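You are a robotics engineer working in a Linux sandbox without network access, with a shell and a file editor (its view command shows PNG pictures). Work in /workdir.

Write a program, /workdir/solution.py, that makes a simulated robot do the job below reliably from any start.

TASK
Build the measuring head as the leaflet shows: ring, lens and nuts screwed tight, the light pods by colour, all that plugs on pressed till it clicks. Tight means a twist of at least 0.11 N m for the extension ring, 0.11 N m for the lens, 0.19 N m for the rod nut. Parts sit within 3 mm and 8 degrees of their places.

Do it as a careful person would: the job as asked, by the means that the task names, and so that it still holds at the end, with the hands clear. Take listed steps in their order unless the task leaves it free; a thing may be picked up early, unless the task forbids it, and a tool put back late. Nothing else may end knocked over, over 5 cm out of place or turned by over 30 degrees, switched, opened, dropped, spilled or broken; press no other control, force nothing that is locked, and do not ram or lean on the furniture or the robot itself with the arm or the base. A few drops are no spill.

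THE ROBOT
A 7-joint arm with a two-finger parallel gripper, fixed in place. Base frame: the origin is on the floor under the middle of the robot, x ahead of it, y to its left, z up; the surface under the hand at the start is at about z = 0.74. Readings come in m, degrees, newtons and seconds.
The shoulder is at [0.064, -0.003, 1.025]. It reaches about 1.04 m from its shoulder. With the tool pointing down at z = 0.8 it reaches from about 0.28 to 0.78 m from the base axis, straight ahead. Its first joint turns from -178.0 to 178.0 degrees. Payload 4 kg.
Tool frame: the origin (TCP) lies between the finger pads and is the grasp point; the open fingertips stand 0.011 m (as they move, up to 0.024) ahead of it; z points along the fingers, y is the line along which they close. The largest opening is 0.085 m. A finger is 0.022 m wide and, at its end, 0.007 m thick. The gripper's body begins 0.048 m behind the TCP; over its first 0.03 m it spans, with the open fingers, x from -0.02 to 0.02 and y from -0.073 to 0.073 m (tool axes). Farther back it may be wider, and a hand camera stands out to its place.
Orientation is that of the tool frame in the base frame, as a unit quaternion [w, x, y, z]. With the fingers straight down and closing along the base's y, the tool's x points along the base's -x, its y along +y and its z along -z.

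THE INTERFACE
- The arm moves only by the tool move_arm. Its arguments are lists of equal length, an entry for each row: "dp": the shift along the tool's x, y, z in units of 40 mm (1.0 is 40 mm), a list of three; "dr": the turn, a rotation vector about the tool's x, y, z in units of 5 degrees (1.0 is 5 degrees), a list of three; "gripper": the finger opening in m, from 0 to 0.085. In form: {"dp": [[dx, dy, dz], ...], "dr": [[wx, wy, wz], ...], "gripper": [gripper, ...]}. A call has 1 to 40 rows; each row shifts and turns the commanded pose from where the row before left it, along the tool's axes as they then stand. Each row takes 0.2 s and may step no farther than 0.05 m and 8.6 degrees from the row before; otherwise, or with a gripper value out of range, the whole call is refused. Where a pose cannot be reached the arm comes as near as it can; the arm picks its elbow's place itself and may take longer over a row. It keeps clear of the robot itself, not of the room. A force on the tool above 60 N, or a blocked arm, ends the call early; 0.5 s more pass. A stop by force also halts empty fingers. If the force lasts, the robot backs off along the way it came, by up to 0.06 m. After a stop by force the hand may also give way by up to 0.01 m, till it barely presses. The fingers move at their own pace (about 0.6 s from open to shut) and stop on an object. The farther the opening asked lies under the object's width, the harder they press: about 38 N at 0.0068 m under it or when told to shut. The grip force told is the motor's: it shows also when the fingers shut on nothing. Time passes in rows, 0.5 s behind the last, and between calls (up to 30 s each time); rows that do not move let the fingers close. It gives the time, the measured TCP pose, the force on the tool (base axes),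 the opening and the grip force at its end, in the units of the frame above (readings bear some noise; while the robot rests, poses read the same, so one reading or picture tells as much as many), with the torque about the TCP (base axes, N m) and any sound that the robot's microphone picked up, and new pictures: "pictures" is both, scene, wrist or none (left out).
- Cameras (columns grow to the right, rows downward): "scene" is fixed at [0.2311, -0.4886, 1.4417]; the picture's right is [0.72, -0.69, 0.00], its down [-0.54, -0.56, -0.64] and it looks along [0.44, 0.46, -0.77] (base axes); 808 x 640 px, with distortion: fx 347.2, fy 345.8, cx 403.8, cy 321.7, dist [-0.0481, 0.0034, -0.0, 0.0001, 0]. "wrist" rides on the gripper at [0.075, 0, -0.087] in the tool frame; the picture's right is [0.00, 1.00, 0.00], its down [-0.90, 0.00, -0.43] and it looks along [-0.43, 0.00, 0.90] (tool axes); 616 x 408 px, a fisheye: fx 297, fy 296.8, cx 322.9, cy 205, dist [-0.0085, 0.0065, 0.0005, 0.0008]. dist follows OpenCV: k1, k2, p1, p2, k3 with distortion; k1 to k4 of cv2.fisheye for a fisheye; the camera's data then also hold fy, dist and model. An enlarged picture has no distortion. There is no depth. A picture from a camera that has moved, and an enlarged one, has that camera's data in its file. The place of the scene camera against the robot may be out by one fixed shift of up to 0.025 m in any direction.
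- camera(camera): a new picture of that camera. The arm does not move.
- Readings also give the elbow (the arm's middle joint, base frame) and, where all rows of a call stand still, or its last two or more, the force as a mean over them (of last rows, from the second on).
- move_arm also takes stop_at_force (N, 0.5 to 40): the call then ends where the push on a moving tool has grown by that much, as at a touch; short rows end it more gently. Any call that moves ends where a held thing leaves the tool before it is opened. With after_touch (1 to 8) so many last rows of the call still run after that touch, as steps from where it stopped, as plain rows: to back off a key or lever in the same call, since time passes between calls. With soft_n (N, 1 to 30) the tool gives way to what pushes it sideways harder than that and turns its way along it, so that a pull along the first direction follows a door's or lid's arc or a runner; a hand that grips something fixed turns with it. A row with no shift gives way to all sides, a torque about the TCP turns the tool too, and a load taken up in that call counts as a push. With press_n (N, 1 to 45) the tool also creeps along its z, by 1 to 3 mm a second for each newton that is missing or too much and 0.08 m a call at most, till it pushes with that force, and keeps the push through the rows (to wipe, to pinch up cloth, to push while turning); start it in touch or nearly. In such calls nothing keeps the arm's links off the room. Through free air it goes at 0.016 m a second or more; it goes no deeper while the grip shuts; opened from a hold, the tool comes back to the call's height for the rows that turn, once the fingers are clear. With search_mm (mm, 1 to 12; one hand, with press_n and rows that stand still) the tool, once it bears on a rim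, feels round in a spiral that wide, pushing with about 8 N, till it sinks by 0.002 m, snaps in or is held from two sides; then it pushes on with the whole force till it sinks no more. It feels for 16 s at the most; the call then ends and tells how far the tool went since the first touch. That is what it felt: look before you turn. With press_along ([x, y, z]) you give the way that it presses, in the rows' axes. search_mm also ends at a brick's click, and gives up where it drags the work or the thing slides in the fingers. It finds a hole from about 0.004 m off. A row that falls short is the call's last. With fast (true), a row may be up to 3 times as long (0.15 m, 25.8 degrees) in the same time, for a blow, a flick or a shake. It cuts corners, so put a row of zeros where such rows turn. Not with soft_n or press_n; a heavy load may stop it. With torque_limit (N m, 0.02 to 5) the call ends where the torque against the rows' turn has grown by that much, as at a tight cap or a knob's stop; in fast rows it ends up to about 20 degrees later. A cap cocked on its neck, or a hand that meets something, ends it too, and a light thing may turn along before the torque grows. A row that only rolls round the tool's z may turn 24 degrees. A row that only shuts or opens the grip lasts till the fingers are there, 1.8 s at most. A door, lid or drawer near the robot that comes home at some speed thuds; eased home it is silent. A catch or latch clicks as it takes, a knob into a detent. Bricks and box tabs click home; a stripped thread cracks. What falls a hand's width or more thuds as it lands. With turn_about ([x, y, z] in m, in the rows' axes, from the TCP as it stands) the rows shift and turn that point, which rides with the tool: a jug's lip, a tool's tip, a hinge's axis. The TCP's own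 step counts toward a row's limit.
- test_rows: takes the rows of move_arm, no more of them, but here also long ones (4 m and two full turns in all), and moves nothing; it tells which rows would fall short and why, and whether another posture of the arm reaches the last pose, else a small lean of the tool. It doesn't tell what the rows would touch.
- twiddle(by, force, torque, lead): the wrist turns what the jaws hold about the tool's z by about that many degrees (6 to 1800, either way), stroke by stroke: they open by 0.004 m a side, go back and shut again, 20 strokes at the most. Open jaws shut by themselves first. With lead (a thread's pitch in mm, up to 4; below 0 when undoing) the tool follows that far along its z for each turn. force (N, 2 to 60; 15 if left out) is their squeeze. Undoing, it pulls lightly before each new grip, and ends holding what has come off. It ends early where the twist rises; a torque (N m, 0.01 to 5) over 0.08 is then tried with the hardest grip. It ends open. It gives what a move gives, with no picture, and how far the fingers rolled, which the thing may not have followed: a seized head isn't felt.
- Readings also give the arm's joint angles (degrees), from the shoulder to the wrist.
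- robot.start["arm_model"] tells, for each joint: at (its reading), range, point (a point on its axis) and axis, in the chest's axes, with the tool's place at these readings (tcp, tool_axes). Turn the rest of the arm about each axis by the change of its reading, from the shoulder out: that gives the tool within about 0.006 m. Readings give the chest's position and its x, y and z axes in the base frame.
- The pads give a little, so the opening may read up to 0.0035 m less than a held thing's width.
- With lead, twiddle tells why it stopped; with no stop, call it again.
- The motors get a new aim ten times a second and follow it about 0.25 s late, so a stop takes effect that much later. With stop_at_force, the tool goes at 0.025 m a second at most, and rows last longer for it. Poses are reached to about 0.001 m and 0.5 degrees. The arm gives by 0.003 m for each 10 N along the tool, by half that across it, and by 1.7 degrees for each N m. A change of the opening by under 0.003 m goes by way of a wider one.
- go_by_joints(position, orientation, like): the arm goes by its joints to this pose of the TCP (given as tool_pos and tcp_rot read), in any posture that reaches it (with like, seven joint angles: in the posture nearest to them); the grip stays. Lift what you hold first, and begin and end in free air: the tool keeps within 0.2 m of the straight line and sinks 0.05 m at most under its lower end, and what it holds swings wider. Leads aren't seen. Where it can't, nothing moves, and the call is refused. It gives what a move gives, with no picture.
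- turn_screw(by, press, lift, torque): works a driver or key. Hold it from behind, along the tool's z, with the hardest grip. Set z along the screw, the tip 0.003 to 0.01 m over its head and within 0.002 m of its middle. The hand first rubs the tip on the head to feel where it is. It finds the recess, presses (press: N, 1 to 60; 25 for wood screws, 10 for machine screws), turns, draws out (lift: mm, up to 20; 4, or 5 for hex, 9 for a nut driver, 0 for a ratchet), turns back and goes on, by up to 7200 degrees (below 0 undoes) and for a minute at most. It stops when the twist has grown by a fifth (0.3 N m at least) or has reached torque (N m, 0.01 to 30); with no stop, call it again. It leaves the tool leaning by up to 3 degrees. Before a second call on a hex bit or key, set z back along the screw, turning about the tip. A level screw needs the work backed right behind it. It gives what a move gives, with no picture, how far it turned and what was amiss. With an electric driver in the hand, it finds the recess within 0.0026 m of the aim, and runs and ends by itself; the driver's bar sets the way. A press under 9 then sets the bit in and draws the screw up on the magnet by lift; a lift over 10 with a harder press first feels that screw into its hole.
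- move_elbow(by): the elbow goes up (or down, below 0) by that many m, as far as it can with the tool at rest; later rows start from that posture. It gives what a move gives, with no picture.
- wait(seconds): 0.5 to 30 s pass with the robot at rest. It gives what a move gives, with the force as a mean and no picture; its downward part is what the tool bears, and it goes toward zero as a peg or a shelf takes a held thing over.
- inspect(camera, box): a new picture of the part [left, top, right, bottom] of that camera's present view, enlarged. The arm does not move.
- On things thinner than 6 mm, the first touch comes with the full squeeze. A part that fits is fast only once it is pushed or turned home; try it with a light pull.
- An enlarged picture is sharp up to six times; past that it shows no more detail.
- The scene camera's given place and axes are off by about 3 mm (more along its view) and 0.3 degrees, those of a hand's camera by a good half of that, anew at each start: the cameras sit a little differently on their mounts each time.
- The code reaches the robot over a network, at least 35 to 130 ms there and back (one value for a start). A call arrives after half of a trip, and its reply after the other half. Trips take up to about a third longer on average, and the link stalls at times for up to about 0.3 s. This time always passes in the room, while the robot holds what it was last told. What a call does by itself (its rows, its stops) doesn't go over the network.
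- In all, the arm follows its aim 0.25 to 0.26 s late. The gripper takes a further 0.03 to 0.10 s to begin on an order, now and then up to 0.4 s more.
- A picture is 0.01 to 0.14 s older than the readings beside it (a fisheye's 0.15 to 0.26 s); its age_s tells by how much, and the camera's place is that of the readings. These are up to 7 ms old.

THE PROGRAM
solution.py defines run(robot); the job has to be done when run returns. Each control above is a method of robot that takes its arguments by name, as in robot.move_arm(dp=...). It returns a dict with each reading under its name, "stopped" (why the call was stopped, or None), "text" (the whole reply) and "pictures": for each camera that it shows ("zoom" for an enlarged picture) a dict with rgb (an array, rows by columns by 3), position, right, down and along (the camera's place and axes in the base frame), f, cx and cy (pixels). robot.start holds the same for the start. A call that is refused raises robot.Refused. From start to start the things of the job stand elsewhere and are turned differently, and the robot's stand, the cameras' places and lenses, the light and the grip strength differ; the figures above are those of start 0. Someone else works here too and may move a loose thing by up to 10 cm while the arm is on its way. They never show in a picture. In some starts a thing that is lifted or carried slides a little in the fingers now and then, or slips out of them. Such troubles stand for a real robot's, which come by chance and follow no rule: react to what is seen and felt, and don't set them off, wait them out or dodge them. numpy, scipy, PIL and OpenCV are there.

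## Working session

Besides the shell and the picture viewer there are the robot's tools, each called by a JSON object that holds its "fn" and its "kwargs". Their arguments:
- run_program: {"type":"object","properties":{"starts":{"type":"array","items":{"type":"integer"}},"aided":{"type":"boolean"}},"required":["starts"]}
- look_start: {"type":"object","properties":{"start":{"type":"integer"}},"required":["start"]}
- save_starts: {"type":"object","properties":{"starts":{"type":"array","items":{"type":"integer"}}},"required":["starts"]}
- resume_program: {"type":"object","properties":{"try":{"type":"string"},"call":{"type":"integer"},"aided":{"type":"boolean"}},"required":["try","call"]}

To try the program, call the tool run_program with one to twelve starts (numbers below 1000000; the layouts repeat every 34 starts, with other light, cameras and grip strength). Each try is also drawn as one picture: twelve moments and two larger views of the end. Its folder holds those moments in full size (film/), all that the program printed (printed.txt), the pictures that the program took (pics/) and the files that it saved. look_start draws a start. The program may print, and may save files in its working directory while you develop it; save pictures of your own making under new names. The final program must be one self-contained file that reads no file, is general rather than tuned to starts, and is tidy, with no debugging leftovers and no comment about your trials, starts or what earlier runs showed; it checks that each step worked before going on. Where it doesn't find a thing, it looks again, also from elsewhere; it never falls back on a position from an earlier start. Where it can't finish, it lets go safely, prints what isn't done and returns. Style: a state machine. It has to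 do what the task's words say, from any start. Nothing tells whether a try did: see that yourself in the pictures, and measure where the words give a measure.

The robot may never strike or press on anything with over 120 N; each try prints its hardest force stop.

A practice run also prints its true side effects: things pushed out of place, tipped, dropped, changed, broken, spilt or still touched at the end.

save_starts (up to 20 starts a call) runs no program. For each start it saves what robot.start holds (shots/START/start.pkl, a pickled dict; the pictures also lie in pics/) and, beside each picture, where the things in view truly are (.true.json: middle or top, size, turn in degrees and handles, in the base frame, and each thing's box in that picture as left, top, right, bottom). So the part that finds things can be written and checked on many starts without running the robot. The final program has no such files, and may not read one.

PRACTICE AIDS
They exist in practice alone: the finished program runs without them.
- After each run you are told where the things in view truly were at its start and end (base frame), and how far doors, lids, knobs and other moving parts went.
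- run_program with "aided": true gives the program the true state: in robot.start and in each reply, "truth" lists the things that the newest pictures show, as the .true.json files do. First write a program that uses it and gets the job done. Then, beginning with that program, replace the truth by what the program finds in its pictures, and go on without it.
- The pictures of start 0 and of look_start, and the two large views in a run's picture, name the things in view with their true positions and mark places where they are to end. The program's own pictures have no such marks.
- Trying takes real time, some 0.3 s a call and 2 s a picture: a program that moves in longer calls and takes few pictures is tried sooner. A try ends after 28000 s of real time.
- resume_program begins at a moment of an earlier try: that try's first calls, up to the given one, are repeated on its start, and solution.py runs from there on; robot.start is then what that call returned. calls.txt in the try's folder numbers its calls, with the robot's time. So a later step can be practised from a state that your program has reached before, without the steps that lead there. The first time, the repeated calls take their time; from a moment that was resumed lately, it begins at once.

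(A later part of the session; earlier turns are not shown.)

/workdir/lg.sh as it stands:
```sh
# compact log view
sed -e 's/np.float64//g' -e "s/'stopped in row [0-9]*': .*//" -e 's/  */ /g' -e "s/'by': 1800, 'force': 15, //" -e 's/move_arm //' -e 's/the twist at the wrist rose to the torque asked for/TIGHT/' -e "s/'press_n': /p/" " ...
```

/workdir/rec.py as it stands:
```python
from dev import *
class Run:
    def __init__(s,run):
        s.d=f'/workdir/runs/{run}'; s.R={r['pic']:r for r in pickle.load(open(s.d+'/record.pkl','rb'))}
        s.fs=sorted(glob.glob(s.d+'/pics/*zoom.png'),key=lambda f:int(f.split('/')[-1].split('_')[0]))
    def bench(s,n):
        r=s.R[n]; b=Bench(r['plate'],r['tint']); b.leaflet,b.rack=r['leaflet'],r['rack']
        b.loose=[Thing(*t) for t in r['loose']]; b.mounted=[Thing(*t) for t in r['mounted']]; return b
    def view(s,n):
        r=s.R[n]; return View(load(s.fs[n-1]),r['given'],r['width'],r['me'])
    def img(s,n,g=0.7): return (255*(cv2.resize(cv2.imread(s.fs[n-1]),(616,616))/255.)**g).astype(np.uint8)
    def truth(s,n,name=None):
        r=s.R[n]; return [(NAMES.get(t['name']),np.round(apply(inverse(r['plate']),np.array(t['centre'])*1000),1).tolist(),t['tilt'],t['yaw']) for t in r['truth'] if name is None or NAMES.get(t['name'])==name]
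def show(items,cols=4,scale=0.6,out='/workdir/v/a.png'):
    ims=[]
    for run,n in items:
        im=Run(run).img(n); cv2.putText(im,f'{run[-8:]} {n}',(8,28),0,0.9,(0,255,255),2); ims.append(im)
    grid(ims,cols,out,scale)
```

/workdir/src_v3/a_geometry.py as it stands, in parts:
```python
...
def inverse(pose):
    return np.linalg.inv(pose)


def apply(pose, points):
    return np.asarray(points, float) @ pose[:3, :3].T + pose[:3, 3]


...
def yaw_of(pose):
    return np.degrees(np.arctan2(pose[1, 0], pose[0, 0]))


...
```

{"fn": "run_program", "kwargs": {"starts": [137,141,161,148,153,167,151,146,147,154,156,159], "aided": true}}

```text
start 137: the program ran to its end; ended at 1805 s after 626 calls; force stops 0; side effects: none; picture: runs/025_start137/film.png
truly, at the start (base frame, m): spacer tube middle [0.307, 0.641, 0.785], turned -45.0 degrees; spacer tube middle [0.339, 0.608, 0.785], turned -45.0 degrees; light bridge middle [0.739, 0.133, 0.748], turned 16.0 degrees; camera middle [0.254, 0.573, 0.755], turned 88.0 degrees; extension ring middle [0.174, 0.499, 0.748], turned -54.0 degrees; lens middle [0.085, 0.562, 0.758], turned -173.0 degrees; filter middle [0.305, 0.739, 0.745], turned -96.0 degrees; line laser middle [0.329, 0.295, 0.761], turned -146.0 degrees; line laser middle [0.466, 0.343, 0.773], turned 138.0 degrees; light driver middle [0.436, 0.488, 0.749], turned -61.0 degrees; rod nut middle [0.395, 0.285, 0.747], turned 121.0 degrees; rod nut middle [0.517, 0.179, 0.747], turned -44.0 degrees; light pod middle [0.516, 0.023, 0.747], turned -56.0 degrees; light pod middle [0.467, 0.235, 0.747], turned 144.0 degrees; light pod middle [0.604, 0.062, 0.747], turned 13.0 degrees; light pod middle [0.487, 0.122, 0.747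], turned 103.0 degrees
truly, at the end (base frame, m): spacer tube middle [0.515, 0.331, 0.787], turned -91.0 degrees; spacer tube middle [0.399, 0.446, 0.787], turned -45.0 degrees; light bridge middle [0.45, 0.383, 0.83], turned -45.0 degrees; camera middle [0.451, 0.383, 0.767], turned 135.0 degrees; extension ring middle [0.451, 0.383, 0.786], turned -83.0 degrees; lens middle [0.451, 0.383, 0.809], turned 146.0 degrees; filter middle [0.451, 0.383, 0.827], turned -158.0 degrees; line laser middle [0.382, 0.388, 0.773], turned -146.0 degrees; line laser middle [0.455, 0.314, 0.773], turned 137.0 degrees; light driver middle [0.419, 0.351, 0.761], turned -45.0 degrees; rod nut middle [0.399, 0.447, 0.839], turned 115.0 degrees; rod nut middle [0.515, 0.331, 0.839], turned -10.0 degrees; light pod middle [0.415, 0.395, 0.84], turned -11.0 degrees; light pod middle [0.461, 0.348, 0.84], turned 144.0 degrees; light pod middle [0.485, 0.372, 0.84], turned 58.0 degrees; light pod middle [0.439, 0.419, 0.84], turned 103.0 degrees
The measuring head is built.

start 141: the program did not end by itself; ended at 50 s after 28 calls; force stops 0; side effects: none; picture: runs/025_start141/film.png
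truly, at the start (base frame, m): spacer tube middle [0.323, 0.594, 0.785], turned -80.0 degrees; spacer tube middle [0.331, 0.548, 0.785], turned -80.0 degrees; light bridge middle [0.825, 0.179, 0.748], turned -153.0 degrees; camera middle [0.363, 0.238, 0.755], turned 56.0 degrees; extension ring middle [0.172, 0.406, 0.748], turned -110.0 degrees; lens middle [0.254, 0.451, 0.758], turned -109.0 degrees; filter middle [0.158, 0.584, 0.745], turned 165.0 degrees; line laser middle [0.164, 0.507, 0.761], turned 121.0 degrees; line laser middle [0.371, 0.372, 0.759], turned -145.0 degrees; light driver middle [0.058, 0.487, 0.749], turned 58.0 degrees; rod nut middle [0.663, 0.214, 0.747], turned -105.0 degrees; rod nut middle [0.64, 0.268, 0.747], turned -44.0 degrees; light pod middle [0.593, 0.146, 0.747], turned 45.0 degrees; light pod middle [0.45, 0.104, 0.747], turned -38.0 degrees; light pod middle [0.621, -0.043, 0.747], turned -159.0 degrees; light pod middle [0.578, 0.069, 0.747], turned -41.0 degrees
truly, at the end (base frame, m): spacer tube middle [0.323, 0.594, 0.785], turned -80.0 degrees; spacer tube middle [0.331, 0.548, 0.785], turned -80.0 degrees; light bridge middle [0.825, 0.179, 0.748], turned -153.0 degrees; camera middle [0.363, 0.238, 0.755], turned 56.0 degrees; extension ring middle [0.172, 0.406, 0.748], turned -110.0 degrees; lens middle [0.254, 0.451, 0.758], turned -109.0 degrees; filter middle [0.158, 0.584, 0.745], turned 165.0 degrees; line laser middle [0.164, 0.507, 0.761], turned 121.0 degrees; line laser middle [0.371, 0.372, 0.759], turned -145.0 degrees; light driver middle [0.058, 0.487, 0.749], turned 58.0 degrees; rod nut middle [0.663, 0.214, 0.747], turned -105.0 degrees; rod nut middle [0.64, 0.268, 0.747], turned -44.0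 degrees; light pod middle [0.593, 0.146, 0.747], turned 45.0 degrees; light pod middle [0.45, 0.104, 0.747], turned -38.0 degrees; light pod middle [0.578, 0.069, 0.747], turned -41.0 degrees; peg board middle [0.335, 0.526, 0.749], turned -80.0 degrees

start 161: the program did not end by itself; ended at 38 s after 28 calls; force stops 0; side effects: none; picture: runs/025_start161/film.png
truly, at the start (base frame, m): spacer tube middle [0.292, 0.613, 0.785], turned -17.0 degrees; spacer tube middle [0.336, 0.6, 0.785], turned -17.0 degrees; light bridge middle [0.819, 0.286, 0.748], turned 134.0 degrees; camera middle [0.424, 0.24, 0.755], turned 41.0 degrees; extension ring middle [0.322, 0.442, 0.748], turned -20.0 degrees; lens middle [0.21, 0.626, 0.758], turned 176.0 degrees; filter middle [0.245, 0.674, 0.745], turned 55.0 degrees; line laser middle [0.293, 0.739, 0.761], turned -126.0 degrees; line laser middle [0.367, 0.365, 0.761], turned 86.0 degrees; light driver middle [0.208, 0.432, 0.749], turned -137.0 degrees; rod nut middle [0.696, 0.284, 0.747], turned -168.0 degrees; rod nut middle [0.765, 0.197, 0.747], turned -169.0 degrees; light pod middle [0.557, 0.095, 0.747], turned -161.0 degrees; light pod middle [0.605, 0.257, 0.747], turned -120.0 degrees; light pod middle [0.742, 0.109, 0.747], turned 76.0 degrees; light pod middle [0.594, 0.118, 0.747], turned 3.0 degrees
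truly, at the end (base frame, m): spacer tube middle [0.292, 0.613, 0.785], turned -17.0 degrees; spacer tube middle [0.336, 0.6, 0.785], turned -17.0 degrees; light bridge middle [0.819, 0.286, 0.748], turned 134.0 degrees; camera middle [0.424, 0.24, 0.755], turned 41.0 degrees; extension ring middle [0.322, 0.442, 0.748], turned -20.0 degrees; lens middle [0.21, 0.626, 0.758], turned 176.0 degrees; filter middle [0.245, 0.674, 0.745], turned 55.0 degrees; line laser middle [0.293, 0.739, 0.761], turned -126.0 degrees; line laser middle [0.367, 0.365, 0.761], turned 86.0 degrees; light driver middle [0.208, 0.432, 0.749], turned -137.0 degrees; rod nut middle [0.696, 0.284, 0.747], turned -168.0 degrees; rod nut middle [0.765, 0.197, 0.747], turned -169.0 degrees; light pod middle [0.557, 0.095, 0.747], turned -161.0 degrees; light pod middle [0.605, 0.257, 0.747], turned -120.0 degrees; light pod middle [0.742, 0.109, 0.747], turned 76.0 degrees; light pod middle [0.594, 0.118, 0.747], turned 3.0 degrees

start 148: the program did not end by itself; ended at 48 s after 28 calls; force stops 0; side effects: none; picture: runs/025_start148/film.png
truly, at the start (base frame, m): spacer tube middle [0.37, 0.629, 0.785], turned -44.0 degrees; spacer tube middle [0.402, 0.596, 0.785], turned -44.0 degrees; light bridge middle [0.808, 0.149, 0.748], turned 112.0 degrees; camera middle [0.627, 0.371, 0.755], turned -165.0 degrees; extension ring middle [0.288, 0.368, 0.748], turned 167.0 degrees; lens middle [0.189, 0.486, 0.758], turned 157.0 degrees; filter middle [0.37, 0.408, 0.745], turned -139.0 degrees; line laser middle [0.44, 0.397, 0.761], turned 63.0 degrees; line laser middle [0.66, 0.299, 0.761], turned 52.0 degrees; light driver middle [0.469, 0.455,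 0.749], turned 140.0 degrees; rod nut middle [0.603, 0.068, 0.747], turned 137.0 degrees; rod nut middle [0.691, -0.029, 0.747], turned -120.0 degrees; light pod middle [0.714, -0.082, 0.747], turned 12.0 degrees; light pod middle [0.476, 0.137, 0.747], turned -146.0 degrees; light pod middle [0.805, -0.088, 0.747], turned -60.0 degrees; light pod middle [0.539, 0.034, 0.747], turned 69.0 degrees
truly, at the end (base frame, m): spacer tube middle [0.37, 0.629, 0.785], turned -44.0 degrees; spacer tube middle [0.402, 0.596, 0.785], turned -44.0 degrees; light bridge middle [0.808, 0.149, 0.748], turned 112.0 degrees; camera middle [0.627, 0.371, 0.755], turned -165.0 degrees; extension ring middle [0.288, 0.368, 0.748], turned 167.0 degrees; lens middle [0.189, 0.486, 0.758], turned 157.0 degrees; filter middle [0.37, 0.408, 0.745], turned -139.0 degrees; line laser middle [0.44, 0.397, 0.761], turned 63.0 degrees; line laser middle [0.66, 0.299, 0.761], turned 52.0 degrees; light driver middle [0.469, 0.455, 0.749], turned 140.0 degrees; rod nut middle [0.603, 0.068, 0.747], turned 137.0 degrees; rod nut middle [0.691, -0.029, 0.747], turned -120.0 degrees; light pod middle [0.714, -0.082, 0.747], turned 12.0 degrees; light pod middle [0.476, 0.137, 0.747], turned -146.0 degrees; light pod middle [0.805, -0.088, 0.747], turned -60.0 degrees; light pod middle [0.539, 0.034, 0.747], turned 69.0 degrees

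start 153: the program ran to its end; ended at 1463 s after 499 calls; force stops 0; side effects: none; picture: runs/025_start153/film.png
truly, at the start (base frame, m): spacer tube middle [0.743, 0.357, 0.785], turned -92.0 degrees; spacer tube middle [0.741, 0.311, 0.785], turned -92.0 degrees; light bridge middle [0.887, -0.292, 0.748], turned -134.0 degrees; camera middle [0.538, 0.029, 0.755], turned 169.0 degrees; extension ring middle [0.553, 0.155, 0.748], turned 9.0 degrees; lens middle [0.532, 0.413, 0.758], turned 29.0 degrees; filter middle [0.49, 0.311, 0.745], turned -36.0 degrees; line laser middle [0.496, -0.035, 0.761], turned 64.0 degrees; line laser middle [0.676, 0.16, 0.761], turned -32.0 degrees; light driver middle [0.585, 0.258, 0.749], turned 124.0 degrees; rod nut middle [0.753, -0.093, 0.747], turned 5.0 degrees; rod nut middle [0.727, -0.18, 0.747], turned 45.0 degrees; light pod middle [0.71, -0.297, 0.747], turned 93.0 degrees; light pod middle [0.674, -0.115, 0.747], turned -170.0 degrees; light pod middle [0.542, -0.401, 0.747], turned -43.0 degrees; light pod middle [0.639, -0.341, 0.747], turned 163.0 degrees
truly, at the end (base frame, m): spacer tube middle [0.647, -0.08, 0.787], turned -148.0 degrees; spacer tube middle [0.648, 0.084, 0.787], turned -107.0 degrees; light bridge middle [0.639, 0.002, 0.83], turned -90.0 degrees; camera middle [0.64, 0.002, 0.767], turned -180.0 degrees; extension ring middle [0.64, 0.002, 0.786], turned -5.0 degrees; lens middle [0.64, 0.002, 0.809], turned -17.0 degrees; filter middle [0.64, 0.002, 0.827], turned -66.0 degrees; line laser middle [0.594, 0.054, 0.773], turned 64.0 degrees; line laser middle [0.594, -0.05, 0.773], turned -47.0 degrees; light driver middle [0.594, 0.002, 0.761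], turned 90.0 degrees; rod nut middle [0.648, 0.084, 0.839], turned 9.0 degrees; rod nut middle [0.648, -0.08, 0.839], turned 22.0 degrees; light pod middle [0.622, 0.035, 0.84], turned 133.0 degrees; light pod middle [0.622, -0.031, 0.84], turned 10.0 degrees; light pod middle [0.656, -0.031, 0.84], turned -13.0 degrees; light pod middle [0.656, 0.035, 0.84], turned 154.0 degrees
The measuring head is built.

start 167: the simulator could not run this start; take another

start 151: the simulator could not run this start; take another

start 146: the program ran to its end; ended at 1176 s after 350 calls; force stops 0; side effects: none; picture: runs/025_start146/film.png
truly, at the start (base frame, m): spacer tube middle [0.266, 0.523, 0.785], turned -31.0 degrees; spacer tube middle [0.305, 0.499, 0.785], turned -31.0 degrees; light bridge middle [0.734, 0.233, 0.748], turned -56.0 degrees; camera middle [0.496, 0.526, 0.755], turned 55.0 degrees; extension ring middle [0.229, 0.439, 0.748], turned 163.0 degrees; lens middle [0.089, 0.398, 0.758], turned 106.0 degrees; filter middle [0.417, 0.186, 0.745], turned -140.0 degrees; line laser middle [0.359, 0.581, 0.761], turned -71.0 degrees; line laser middle [0.44, 0.361, 0.773], turned -82.0 degrees; light driver middle [0.238, 0.368, 0.749], turned -136.0 degrees; rod nut middle [0.569, 0.314, 0.747], turned -136.0 degrees; rod nut middle [0.61, 0.151, 0.747], turned -96.0 degrees; light pod middle [0.725, 0.011, 0.747], turned 106.0 degrees; light pod middle [0.568, 0.116, 0.747], turned -58.0 degrees; light pod middle [0.665, -0.104, 0.747], turned -68.0 degrees; light pod middle [0.48, 0.149, 0.747], turned -99.0 degrees
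truly, at the end (base frame, m): spacer tube middle [0.515, 0.26, 0.787], turned -76.0 degrees; spacer tube middle [0.398, 0.376, 0.787], turned -47.0 degrees; light bridge middle [0.452, 0.312, 0.83], turned -45.0 degrees; camera middle [0.451, 0.313, 0.767], turned -45.0 degrees; extension ring middle [0.451, 0.313, 0.786], turned 133.0 degrees; lens middle [0.451, 0.313, 0.809], turned 60.0 degrees; filter middle [0.451, 0.313, 0.827], turned -124.0 degrees; line laser middle [0.382, 0.317, 0.773], turned -86.0 degrees; line laser middle [0.455, 0.243, 0.773], turned -53.0 degrees; light driver middle [0.419, 0.28, 0.761], turned 135.0 degrees; rod nut middle [0.399, 0.376, 0.839], turned -148.0 degrees; rod nut middle [0.515, 0.26, 0.839], turned -106.0 degrees; light pod middle [0.416, 0.324, 0.84], turned 150.0 degrees; light pod middle [0.463, 0.277, 0.84], turned -44.0 degrees; light pod middle [0.487, 0.301, 0.84], turned -52.0 degrees; light pod middle [0.44, 0.348, 0.84], turned -84.0 degrees
The measuring head is built.

start 147: the program ran to its end; ended at 678 s after 249 calls; force stops 0; side effects: none; picture: runs/025_start147/film.png
truly, at the start (base frame, m): spacer tube middle [0.459, 0.593, 0.785], turned -46.0 degrees; spacer tube middle [0.491, 0.56, 0.785], turned -46.0 degrees; light bridge middle [0.939, 0.076, 0.748], turned 180.0 degrees; camera middle [0.373, 0.295, 0.755], turned 39.0 degrees; extension ring middle [0.229, 0.356, 0.748], turned 110.0 degrees; lens middle [0.271, 0.588, 0.758], turned -13.0 degrees; filter middle [0.484, 0.113, 0.745], turned -101.0 degrees; line laser middle [0.295, 0.546, 0.761], turned 35.0 degrees; line laser middle [0.717, 0.292, 0.761], turned 118.0 degrees; light driver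 middle [0.449, 0.207, 0.749], turned 88.0 degrees; rod nut middle [0.643, 0.355, 0.747], turned 48.0 degrees; rod nut middle [0.811, 0.215, 0.747], turned -43.0 degrees; light pod middle [0.67, 0.045, 0.747], turned 110.0 degrees; light pod middle [0.684, 0.215, 0.747], turned -37.0 degrees; light pod middle [0.793, 0.024, 0.747], turned 10.0 degrees; light pod middle [0.569, 0.071, 0.747], turned 8.0 degrees
truly, at the end (base frame, m): spacer tube middle [0.604, 0.343, 0.775], turned -77.0 degrees; spacer tube middle [0.505, 0.341, 0.787], turned -74.0 degrees; light bridge middle [0.939, 0.076, 0.748], turned 180.0 degrees; camera middle [0.557, 0.277, 0.767], turned 45.0 degrees; extension ring middle [0.557, 0.277, 0.786], turned 79.0 degrees; lens middle [0.557, 0.277, 0.809], turned -53.0 degrees; filter middle [0.557, 0.277, 0.827], turned -85.0 degrees; line laser middle [0.488, 0.282, 0.773], turned 4.0 degrees; line laser middle [0.561, 0.208, 0.773], turned 151.0 degrees; light driver middle [0.525, 0.245, 0.761], turned 135.0 degrees; rod nut middle [0.643, 0.355, 0.747], turned 48.0 degrees; rod nut middle [0.811, 0.215, 0.747], turned -43.0 degrees; light pod middle [0.67, 0.045, 0.747], turned 110.0 degrees; light pod middle [0.684, 0.215, 0.747], turned -37.0 degrees; light pod middle [0.793, 0.024, 0.747], turned 10.0 degrees; light pod middle [0.569, 0.071, 0.747], turned 8.0 degrees
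Not done: tube, bridge, nut, nut, white pod, blue pod, green pod, red pod

start 154: the program did not end by itself; ended at 47 s after 28 calls; force stops 0; side effects: none; picture: runs/025_start154/film.png
truly, at the start (base frame, m): spacer tube middle [0.554, 0.15, 0.785], turned -82.0 degrees; spacer tube middle [0.56, 0.105, 0.785], turned -82.0 degrees; light bridge middle [0.613, -0.542, 0.748], turned -31.0 degrees; camera middle [0.655, 0.063, 0.755], turned 106.0 degrees; extension ring middle [0.383, -0.089, 0.748], turned -38.0 degrees; lens middle [0.413, 0.02, 0.758], turned -178.0 degrees; filter middle [0.374, 0.221, 0.745], turned -14.0 degrees; line laser middle [0.485, -0.221, 0.773], turned -142.0 degrees; line laser middle [0.329, -0.128, 0.761], turned -153.0 degrees; light driver middle [0.588, -0.094, 0.749], turned -21.0 degrees; rod nut middle [0.564, -0.304, 0.747], turned -149.0 degrees; rod nut middle [0.538, -0.429, 0.747], turned -157.0 degrees; light pod middle [0.445, -0.424, 0.747], turned -82.0 degrees; light pod middle [0.354, -0.174, 0.747], turned -91.0 degrees; light pod middle [0.383, -0.531, 0.747], turned 50.0 degrees; light pod middle [0.287, -0.362, 0.747], turned -104.0 degrees
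truly, at the end (base frame, m): spacer tube middle [0.554, 0.15, 0.785], turned -82.0 degrees; spacer tube middle [0.56, 0.105, 0.785], turned -82.0 degrees; light bridge middle [0.613, -0.542, 0.748], turned -31.0 degrees; camera middle [0.655, 0.063, 0.755], turned 106.0 degrees; extension ring middle [0.383, -0.089, 0.748], turned -38.0 degrees; lens middle [0.413, 0.02, 0.758], turned -178.0 degrees; filter middle [0.374, 0.221, 0.745], turned -14.0 degrees; line laser middle [0.485, -0.221, 0.773], turned -142.0 degrees; line laser middle [0.329, -0.128, 0.761], turned -153.0 degrees; light driver middle [0.588, -0.094, 0.749], turned -21.0 degrees; rod nut middle [0.564, -0.304, 0.747], turned -149.0 degrees; rod nut middle [0.538, -0.429, 0.747], turned -157.0 degrees; light pod middle [0.445, -0.424, 0.747], turned -82.0 degrees; light pod middle [0.354, -0.174, 0.747], turned -91.0 degrees; light pod middle [0.383, -0.531, 0.747], turned 50.0 degrees; light pod middle [0.287, -0.362, 0.747], turned -104.0 degrees

start 156: the program did not end by itself; ended at 39 s after 23 calls; force stops 0; side effects: none; picture: runs/025_start156/film.png
truly, at the start (base frame, m): spacer tube middle [0.271, 0.559, 0.785], turned -44.0 degrees; spacer tube middle [0.304, 0.527, 0.785], turned -44.0 degrees; light bridge middle [0.838, 0.145, 0.748], turned 142.0 degrees; camera middle [0.582, 0.636, 0.755], turned 82.0 degrees; extension ring middle [0.213, 0.404, 0.748], turned -123.0 degrees; lens middle [0.216, 0.486, 0.758], turned 128.0 degrees; filter middle [0.377, 0.27, 0.745], turned -155.0 degrees; line laser middle [0.602, 0.361, 0.761], turned 30.0 degrees; line laser middle [0.596, 0.247, 0.773], turned 173.0 degrees; light driver middle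 [0.52, 0.396, 0.749], turned 2.0 degrees; rod nut middle [0.679, 0.24, 0.747], turned -63.0 degrees; rod nut middle [0.759, 0.062, 0.747], turned -36.0 degrees; light pod middle [0.7, -0.013, 0.747], turned -13.0 degrees; light pod middle [0.492, 0.198, 0.747], turned 136.0 degrees; light pod middle [0.678, -0.046, 0.747], turned -140.0 degrees; light pod middle [0.554, 0.032, 0.747], turned -31.0 degrees
truly, at the end (base frame, m): spacer tube middle [0.271, 0.559, 0.785], turned -44.0 degrees; spacer tube middle [0.304, 0.527, 0.785], turned -44.0 degrees; light bridge middle [0.838, 0.145, 0.748], turned 142.0 degrees; camera middle [0.582, 0.636, 0.755], turned 82.0 degrees; extension ring middle [0.213, 0.404, 0.748], turned -123.0 degrees; lens middle [0.216, 0.486, 0.758], turned 128.0 degrees; filter middle [0.377, 0.27, 0.745], turned -155.0 degrees; line laser middle [0.602, 0.361, 0.761], turned 30.0 degrees; line laser middle [0.596, 0.247, 0.773], turned 173.0 degrees; light driver middle [0.52, 0.396, 0.749], turned 2.0 degrees; rod nut middle [0.679, 0.24, 0.747], turned -63.0 degrees; rod nut middle [0.759, 0.062, 0.747], turned -36.0 degrees; light pod middle [0.7, -0.013, 0.747], turned -13.0 degrees; light pod middle [0.492, 0.198, 0.747], turned 136.0 degrees; light pod middle [0.678, -0.046, 0.747], turned -140.0 degrees; light pod middle [0.554, 0.032, 0.747], turned -31.0 degrees

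start 159: the simulator could not run this start; take another
```

```bash
cd /workdir; free -m; df -h . | tail -1; cat /sys/fs/cgroup/memory.max /sys/fs/cgroup/memory.peak /sys/fs/cgroup/memory.events 2>/dev/null; ls runs | grep 025; for s in 141 161 148 154 156; do echo == $s; ls runs/025_start$s | tr '\n' ' '; cat runs/025_start$s/printed.txt; cat runs/025_start$s/log.txt | cut -c1-150; tail -2 runs/025_start$s/calls.txt; done; grep END runs/025*/log.txt
```

```text
               total        used        free      shared  buff/cache   available
Mem:            3984         343        3619          13         246        3640
Swap:              0           0           0
/dev/vda        252G  3.3G   78G   5% /
025_start137
025_start141
025_start146
025_start147
025_start148
025_start151
025_start153
025_start154
025_start156
025_start159
025_start161
025_start167
== 141
calls.txt film film.png log.txt pics printed.txt solution.py     0 c0    SURVEY  e0
   16 c19       find_plate pic12 0.71
   16 c19       find_leaflet pic12 0.5
   16 c19   TAKE_STOCK  e0
   50 c28       calibrate pic18 (array([451.32, 312.29, 740.  ]), np.float64(-44.97), 0.83, array([-1.1 , -0.27, -3.3 , -0.08, -0.1 , -0.21]))
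27 50.2 s inspect
28 50.2 s inspect
== 161
calls.txt film film.png log.txt pics printed.txt solution.py     0 c0    SURVEY  e0
   17 c19       find_plate pic12 0.67
   17 c19       find_leaflet pic12 0.54
   17 c19   TAKE_STOCK  e0
   37 c28       calibrate pic18 (array([521.92, 383.34, 740.  ]), np.float64(-44.98), 0.85, array([ 0.74, -1.07,  2.11, -0.07, -0.05, -0.01]))
27 37.7 s inspect
28 38.1 s inspect
== 148
calls.txt film film.png log.txt pics printed.txt solution.py     0 c0    SURVEY  e0
   17 c19       find_plate pic12 0.73
   17 c19       find_leaflet pic12 0.51
   17 c19   TAKE_STOCK  e0
   47 c28       calibrate pic18 (array([557.36, 276.92, 740.  ]), np.float64(-44.78), 0.86, array([ 1.1 , -0.69,  0.92, -0.12,  0.15,  0.02]))
27 47.4 s inspect
28 47.5 s inspect
== 154
calls.txt film film.png log.txt pics printed.txt solution.py     0 c0    SURVEY  e0
   18 c19       find_plate pic12 0.7
   18 c19       find_leaflet pic12 0.44
   18 c19   TAKE_STOCK  e0
   46 c28       calibrate pic18 (array([ 490.18, -198.2 ,  740.  ]), np.float64(-90.15), 0.84, array([-1.02,  0.44,  3.69, -0.11,  0.05,  0.05]))
27 46.5 s inspect
28 46.6 s inspect
== 156
calls.txt film film.png log.txt pics printed.txt solution.py     0 c0    SURVEY  e0
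   16 c19       find_plate pic12 0.7
   16 c19       find_leaflet pic12 0.51
   16 c19   TAKE_STOCK  e0
22 34.8 s inspect
23 38.6 s move_arm
runs/025_start137/log.txt: 1805 c626  END real 3010 s cpu 248 pics 199
runs/025_start146/log.txt: 1176 c350  END real 2312 s cpu 120 pics 120
runs/025_start147/log.txt:  678 c249  END real 1630 s cpu 140 pics 81
runs/025_start153/log.txt: 1463 c499  END real 2600 s cpu 176 pics 150
```

```bash
cd /workdir; sh lg.sh runs/025_start147/log.txt 220 | awk '$1>=520' | head -60
```

```text
 524 c175 GRASP laser mount r444 az16 z782 roll-1 tilt0 e2
 528 c177 measure_resting pic61 laser moved [-0.22 0. ] share 0.78 TRUE-EST [-0.5 -0.3 0.2] tilt 0 yaw 107.0
 542 c186 measure_held pic62 change [-0.37 -0.18 0.38] turn [ 0.04 0.54 -0. ] share 0.81 TRUE-EST [0. 0.5 0.9] tilt 0 yaw 151.0
 542 c187 INSERT laser roll23 tilt0 j[16, 42, -11, 81, 8, 58, 16] e2
 550 c192 measure_held pic64 change [-0.22 -0.02 0.34] turn [ 0.01 0.31 -0. ] share 0.86 TRUE-EST [ 0.5 -0.3 0.5] tilt 1 yaw 151.0
 552 c193 {p9.96} off [-0. -0. -0.7] F [-1.18, -0.49, 4.06] w 14.1 42.0 {'heard': 'snap'}
 557 c197 measure_seated pic65 off [-0.21 0.06 -0.05] share 0.79 TRUE-EST [0. 0.1 0.2] tilt 0 yaw 151.0
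 562 c199 GRASP tube mount r705 az52 z823 roll7 tilt10 e1
 567 c202 measure_resting pic67 tube moved [-0.49 -0.31] share 0.67 TRUE-EST [ 0.2 -0.1 0. ] tilt 0 yaw -46.0
 576 c208 measure_held pic68 change [ 0.13 -0.07 -0.06] turn [-0.32 -0.07 -0.05] share 0.82 TRUE-EST [-0.8 -0.3 -0.3] tilt 0 yaw -76.0
 576 c209 INSERT tube roll-7 tilt10 j[34, 33, -6, 84, 6, 54, -12] e1
 580 c212 measure_held pic70 change [ 0.08 -0.01 -0.12] turn [-0.04 -0.06 -0.01] share 0.80 TRUE-EST [-0.3 -0.3 -0.6] tilt 0 yaw -76.0
 587 c214 {p4.0} off [0.7 1. 0.3] F [-0.51, -3.37, 2.53] w 15.4 41.9 
 593 c218 measure_seated pic71 off [-0.04 -0.29 -1.44] share 0.55 TRUE-EST [0.3 0.1 0. ] tilt 0 yaw -74.0
 596 c220 GRASP tube mount r713 az56 z823 roll4 tilt10 e1
 600 c222 measure_resting pic73 tube moved [-0.45 -0.47] share 0.80 TRUE-EST [ 0. -0.1 0. ] tilt 0 yaw -46.0
 613 c229 {} off [ 0.1 0.3 108.5] F [-0.33, -0.93, -0.63] w 0.2 33.7 {'stopped': 'stopped in row 15: the held thing left the tool; the commanded pose is now the measured one', 'heard': 'thud', 
 613 c229 STOPPED in carry stopped in row 15: the held thing left the tool; the commanded pose is now the measured one [617.8 224.3 933.3] [20.2, 37.7, -3.3, 74.8, 3.2, 57.5, -9.3]
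 613 c229 RECOVER e1
 617 c233 measure_seated pic74 off [0.05 0.03 9.57] share 0.06 TRUE-EST [-16.4 118.3 -12. ] tilt 0 yaw -77.0
 617 c233 SEARCH tube e2
 622 c235 truth pic75 tube [([-13.0, 80.0, 35.0], 0), ([-82.0, 8.0, 47.0], 0)]
 622 c235 pic75 new [('tube', [84.0, 211.0, 8.0], 90, 0.38)] gone [] missing []
 622 c235 EXAMINE tube e2
 642 c242 identify pic78 tube lead [119. 209. 8.] [([124.0, 210.0, 7.0], 89, 'TRUE-EST [-189.2 6. 27.9] tilt 0 yaw -77.0')]
 642 c242 SEARCH tube e6
 659 c244 truth pic79 tube [([-13.0, 80.0, 35.0], 0), ([-82.0, 8.0, 47.0], 0)]
 659 c244 SEARCH tube e10
 666 c246 truth pic80 tube [([-13.0, 80.0, 35.0], 0), ([-82.0, 8.0, 47.0], 0)]
 666 c246 SEARCH tube e14
 673 c248 truth pic81 tube [([-13.0, 80.0, 35.0], 0), ([-82.0, 8.0, 47.0], 0)]
 673 c248 GIVE_UP e18
 678 c249 END real 1630 s cpu 140 pics 81
```

```bash
cd /workdir; export OMP_NUM_THREADS=1; python -c "
from rec import *
show([('025_start147',n) for n in (75,76,77,78,79,80)],cols=3,scale=0.7)
r=Run('025_start147'); b=r.bench(75); L=inverse(b.plate)@b.leaflet; print(L[:3,3],yaw_of(L)); print(apply(inverse(L),[124,210,7]))"
```

```text
[-58.12 222.41   0.  ] -4.548850207749202
[182.53   2.07   7.  ]
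```

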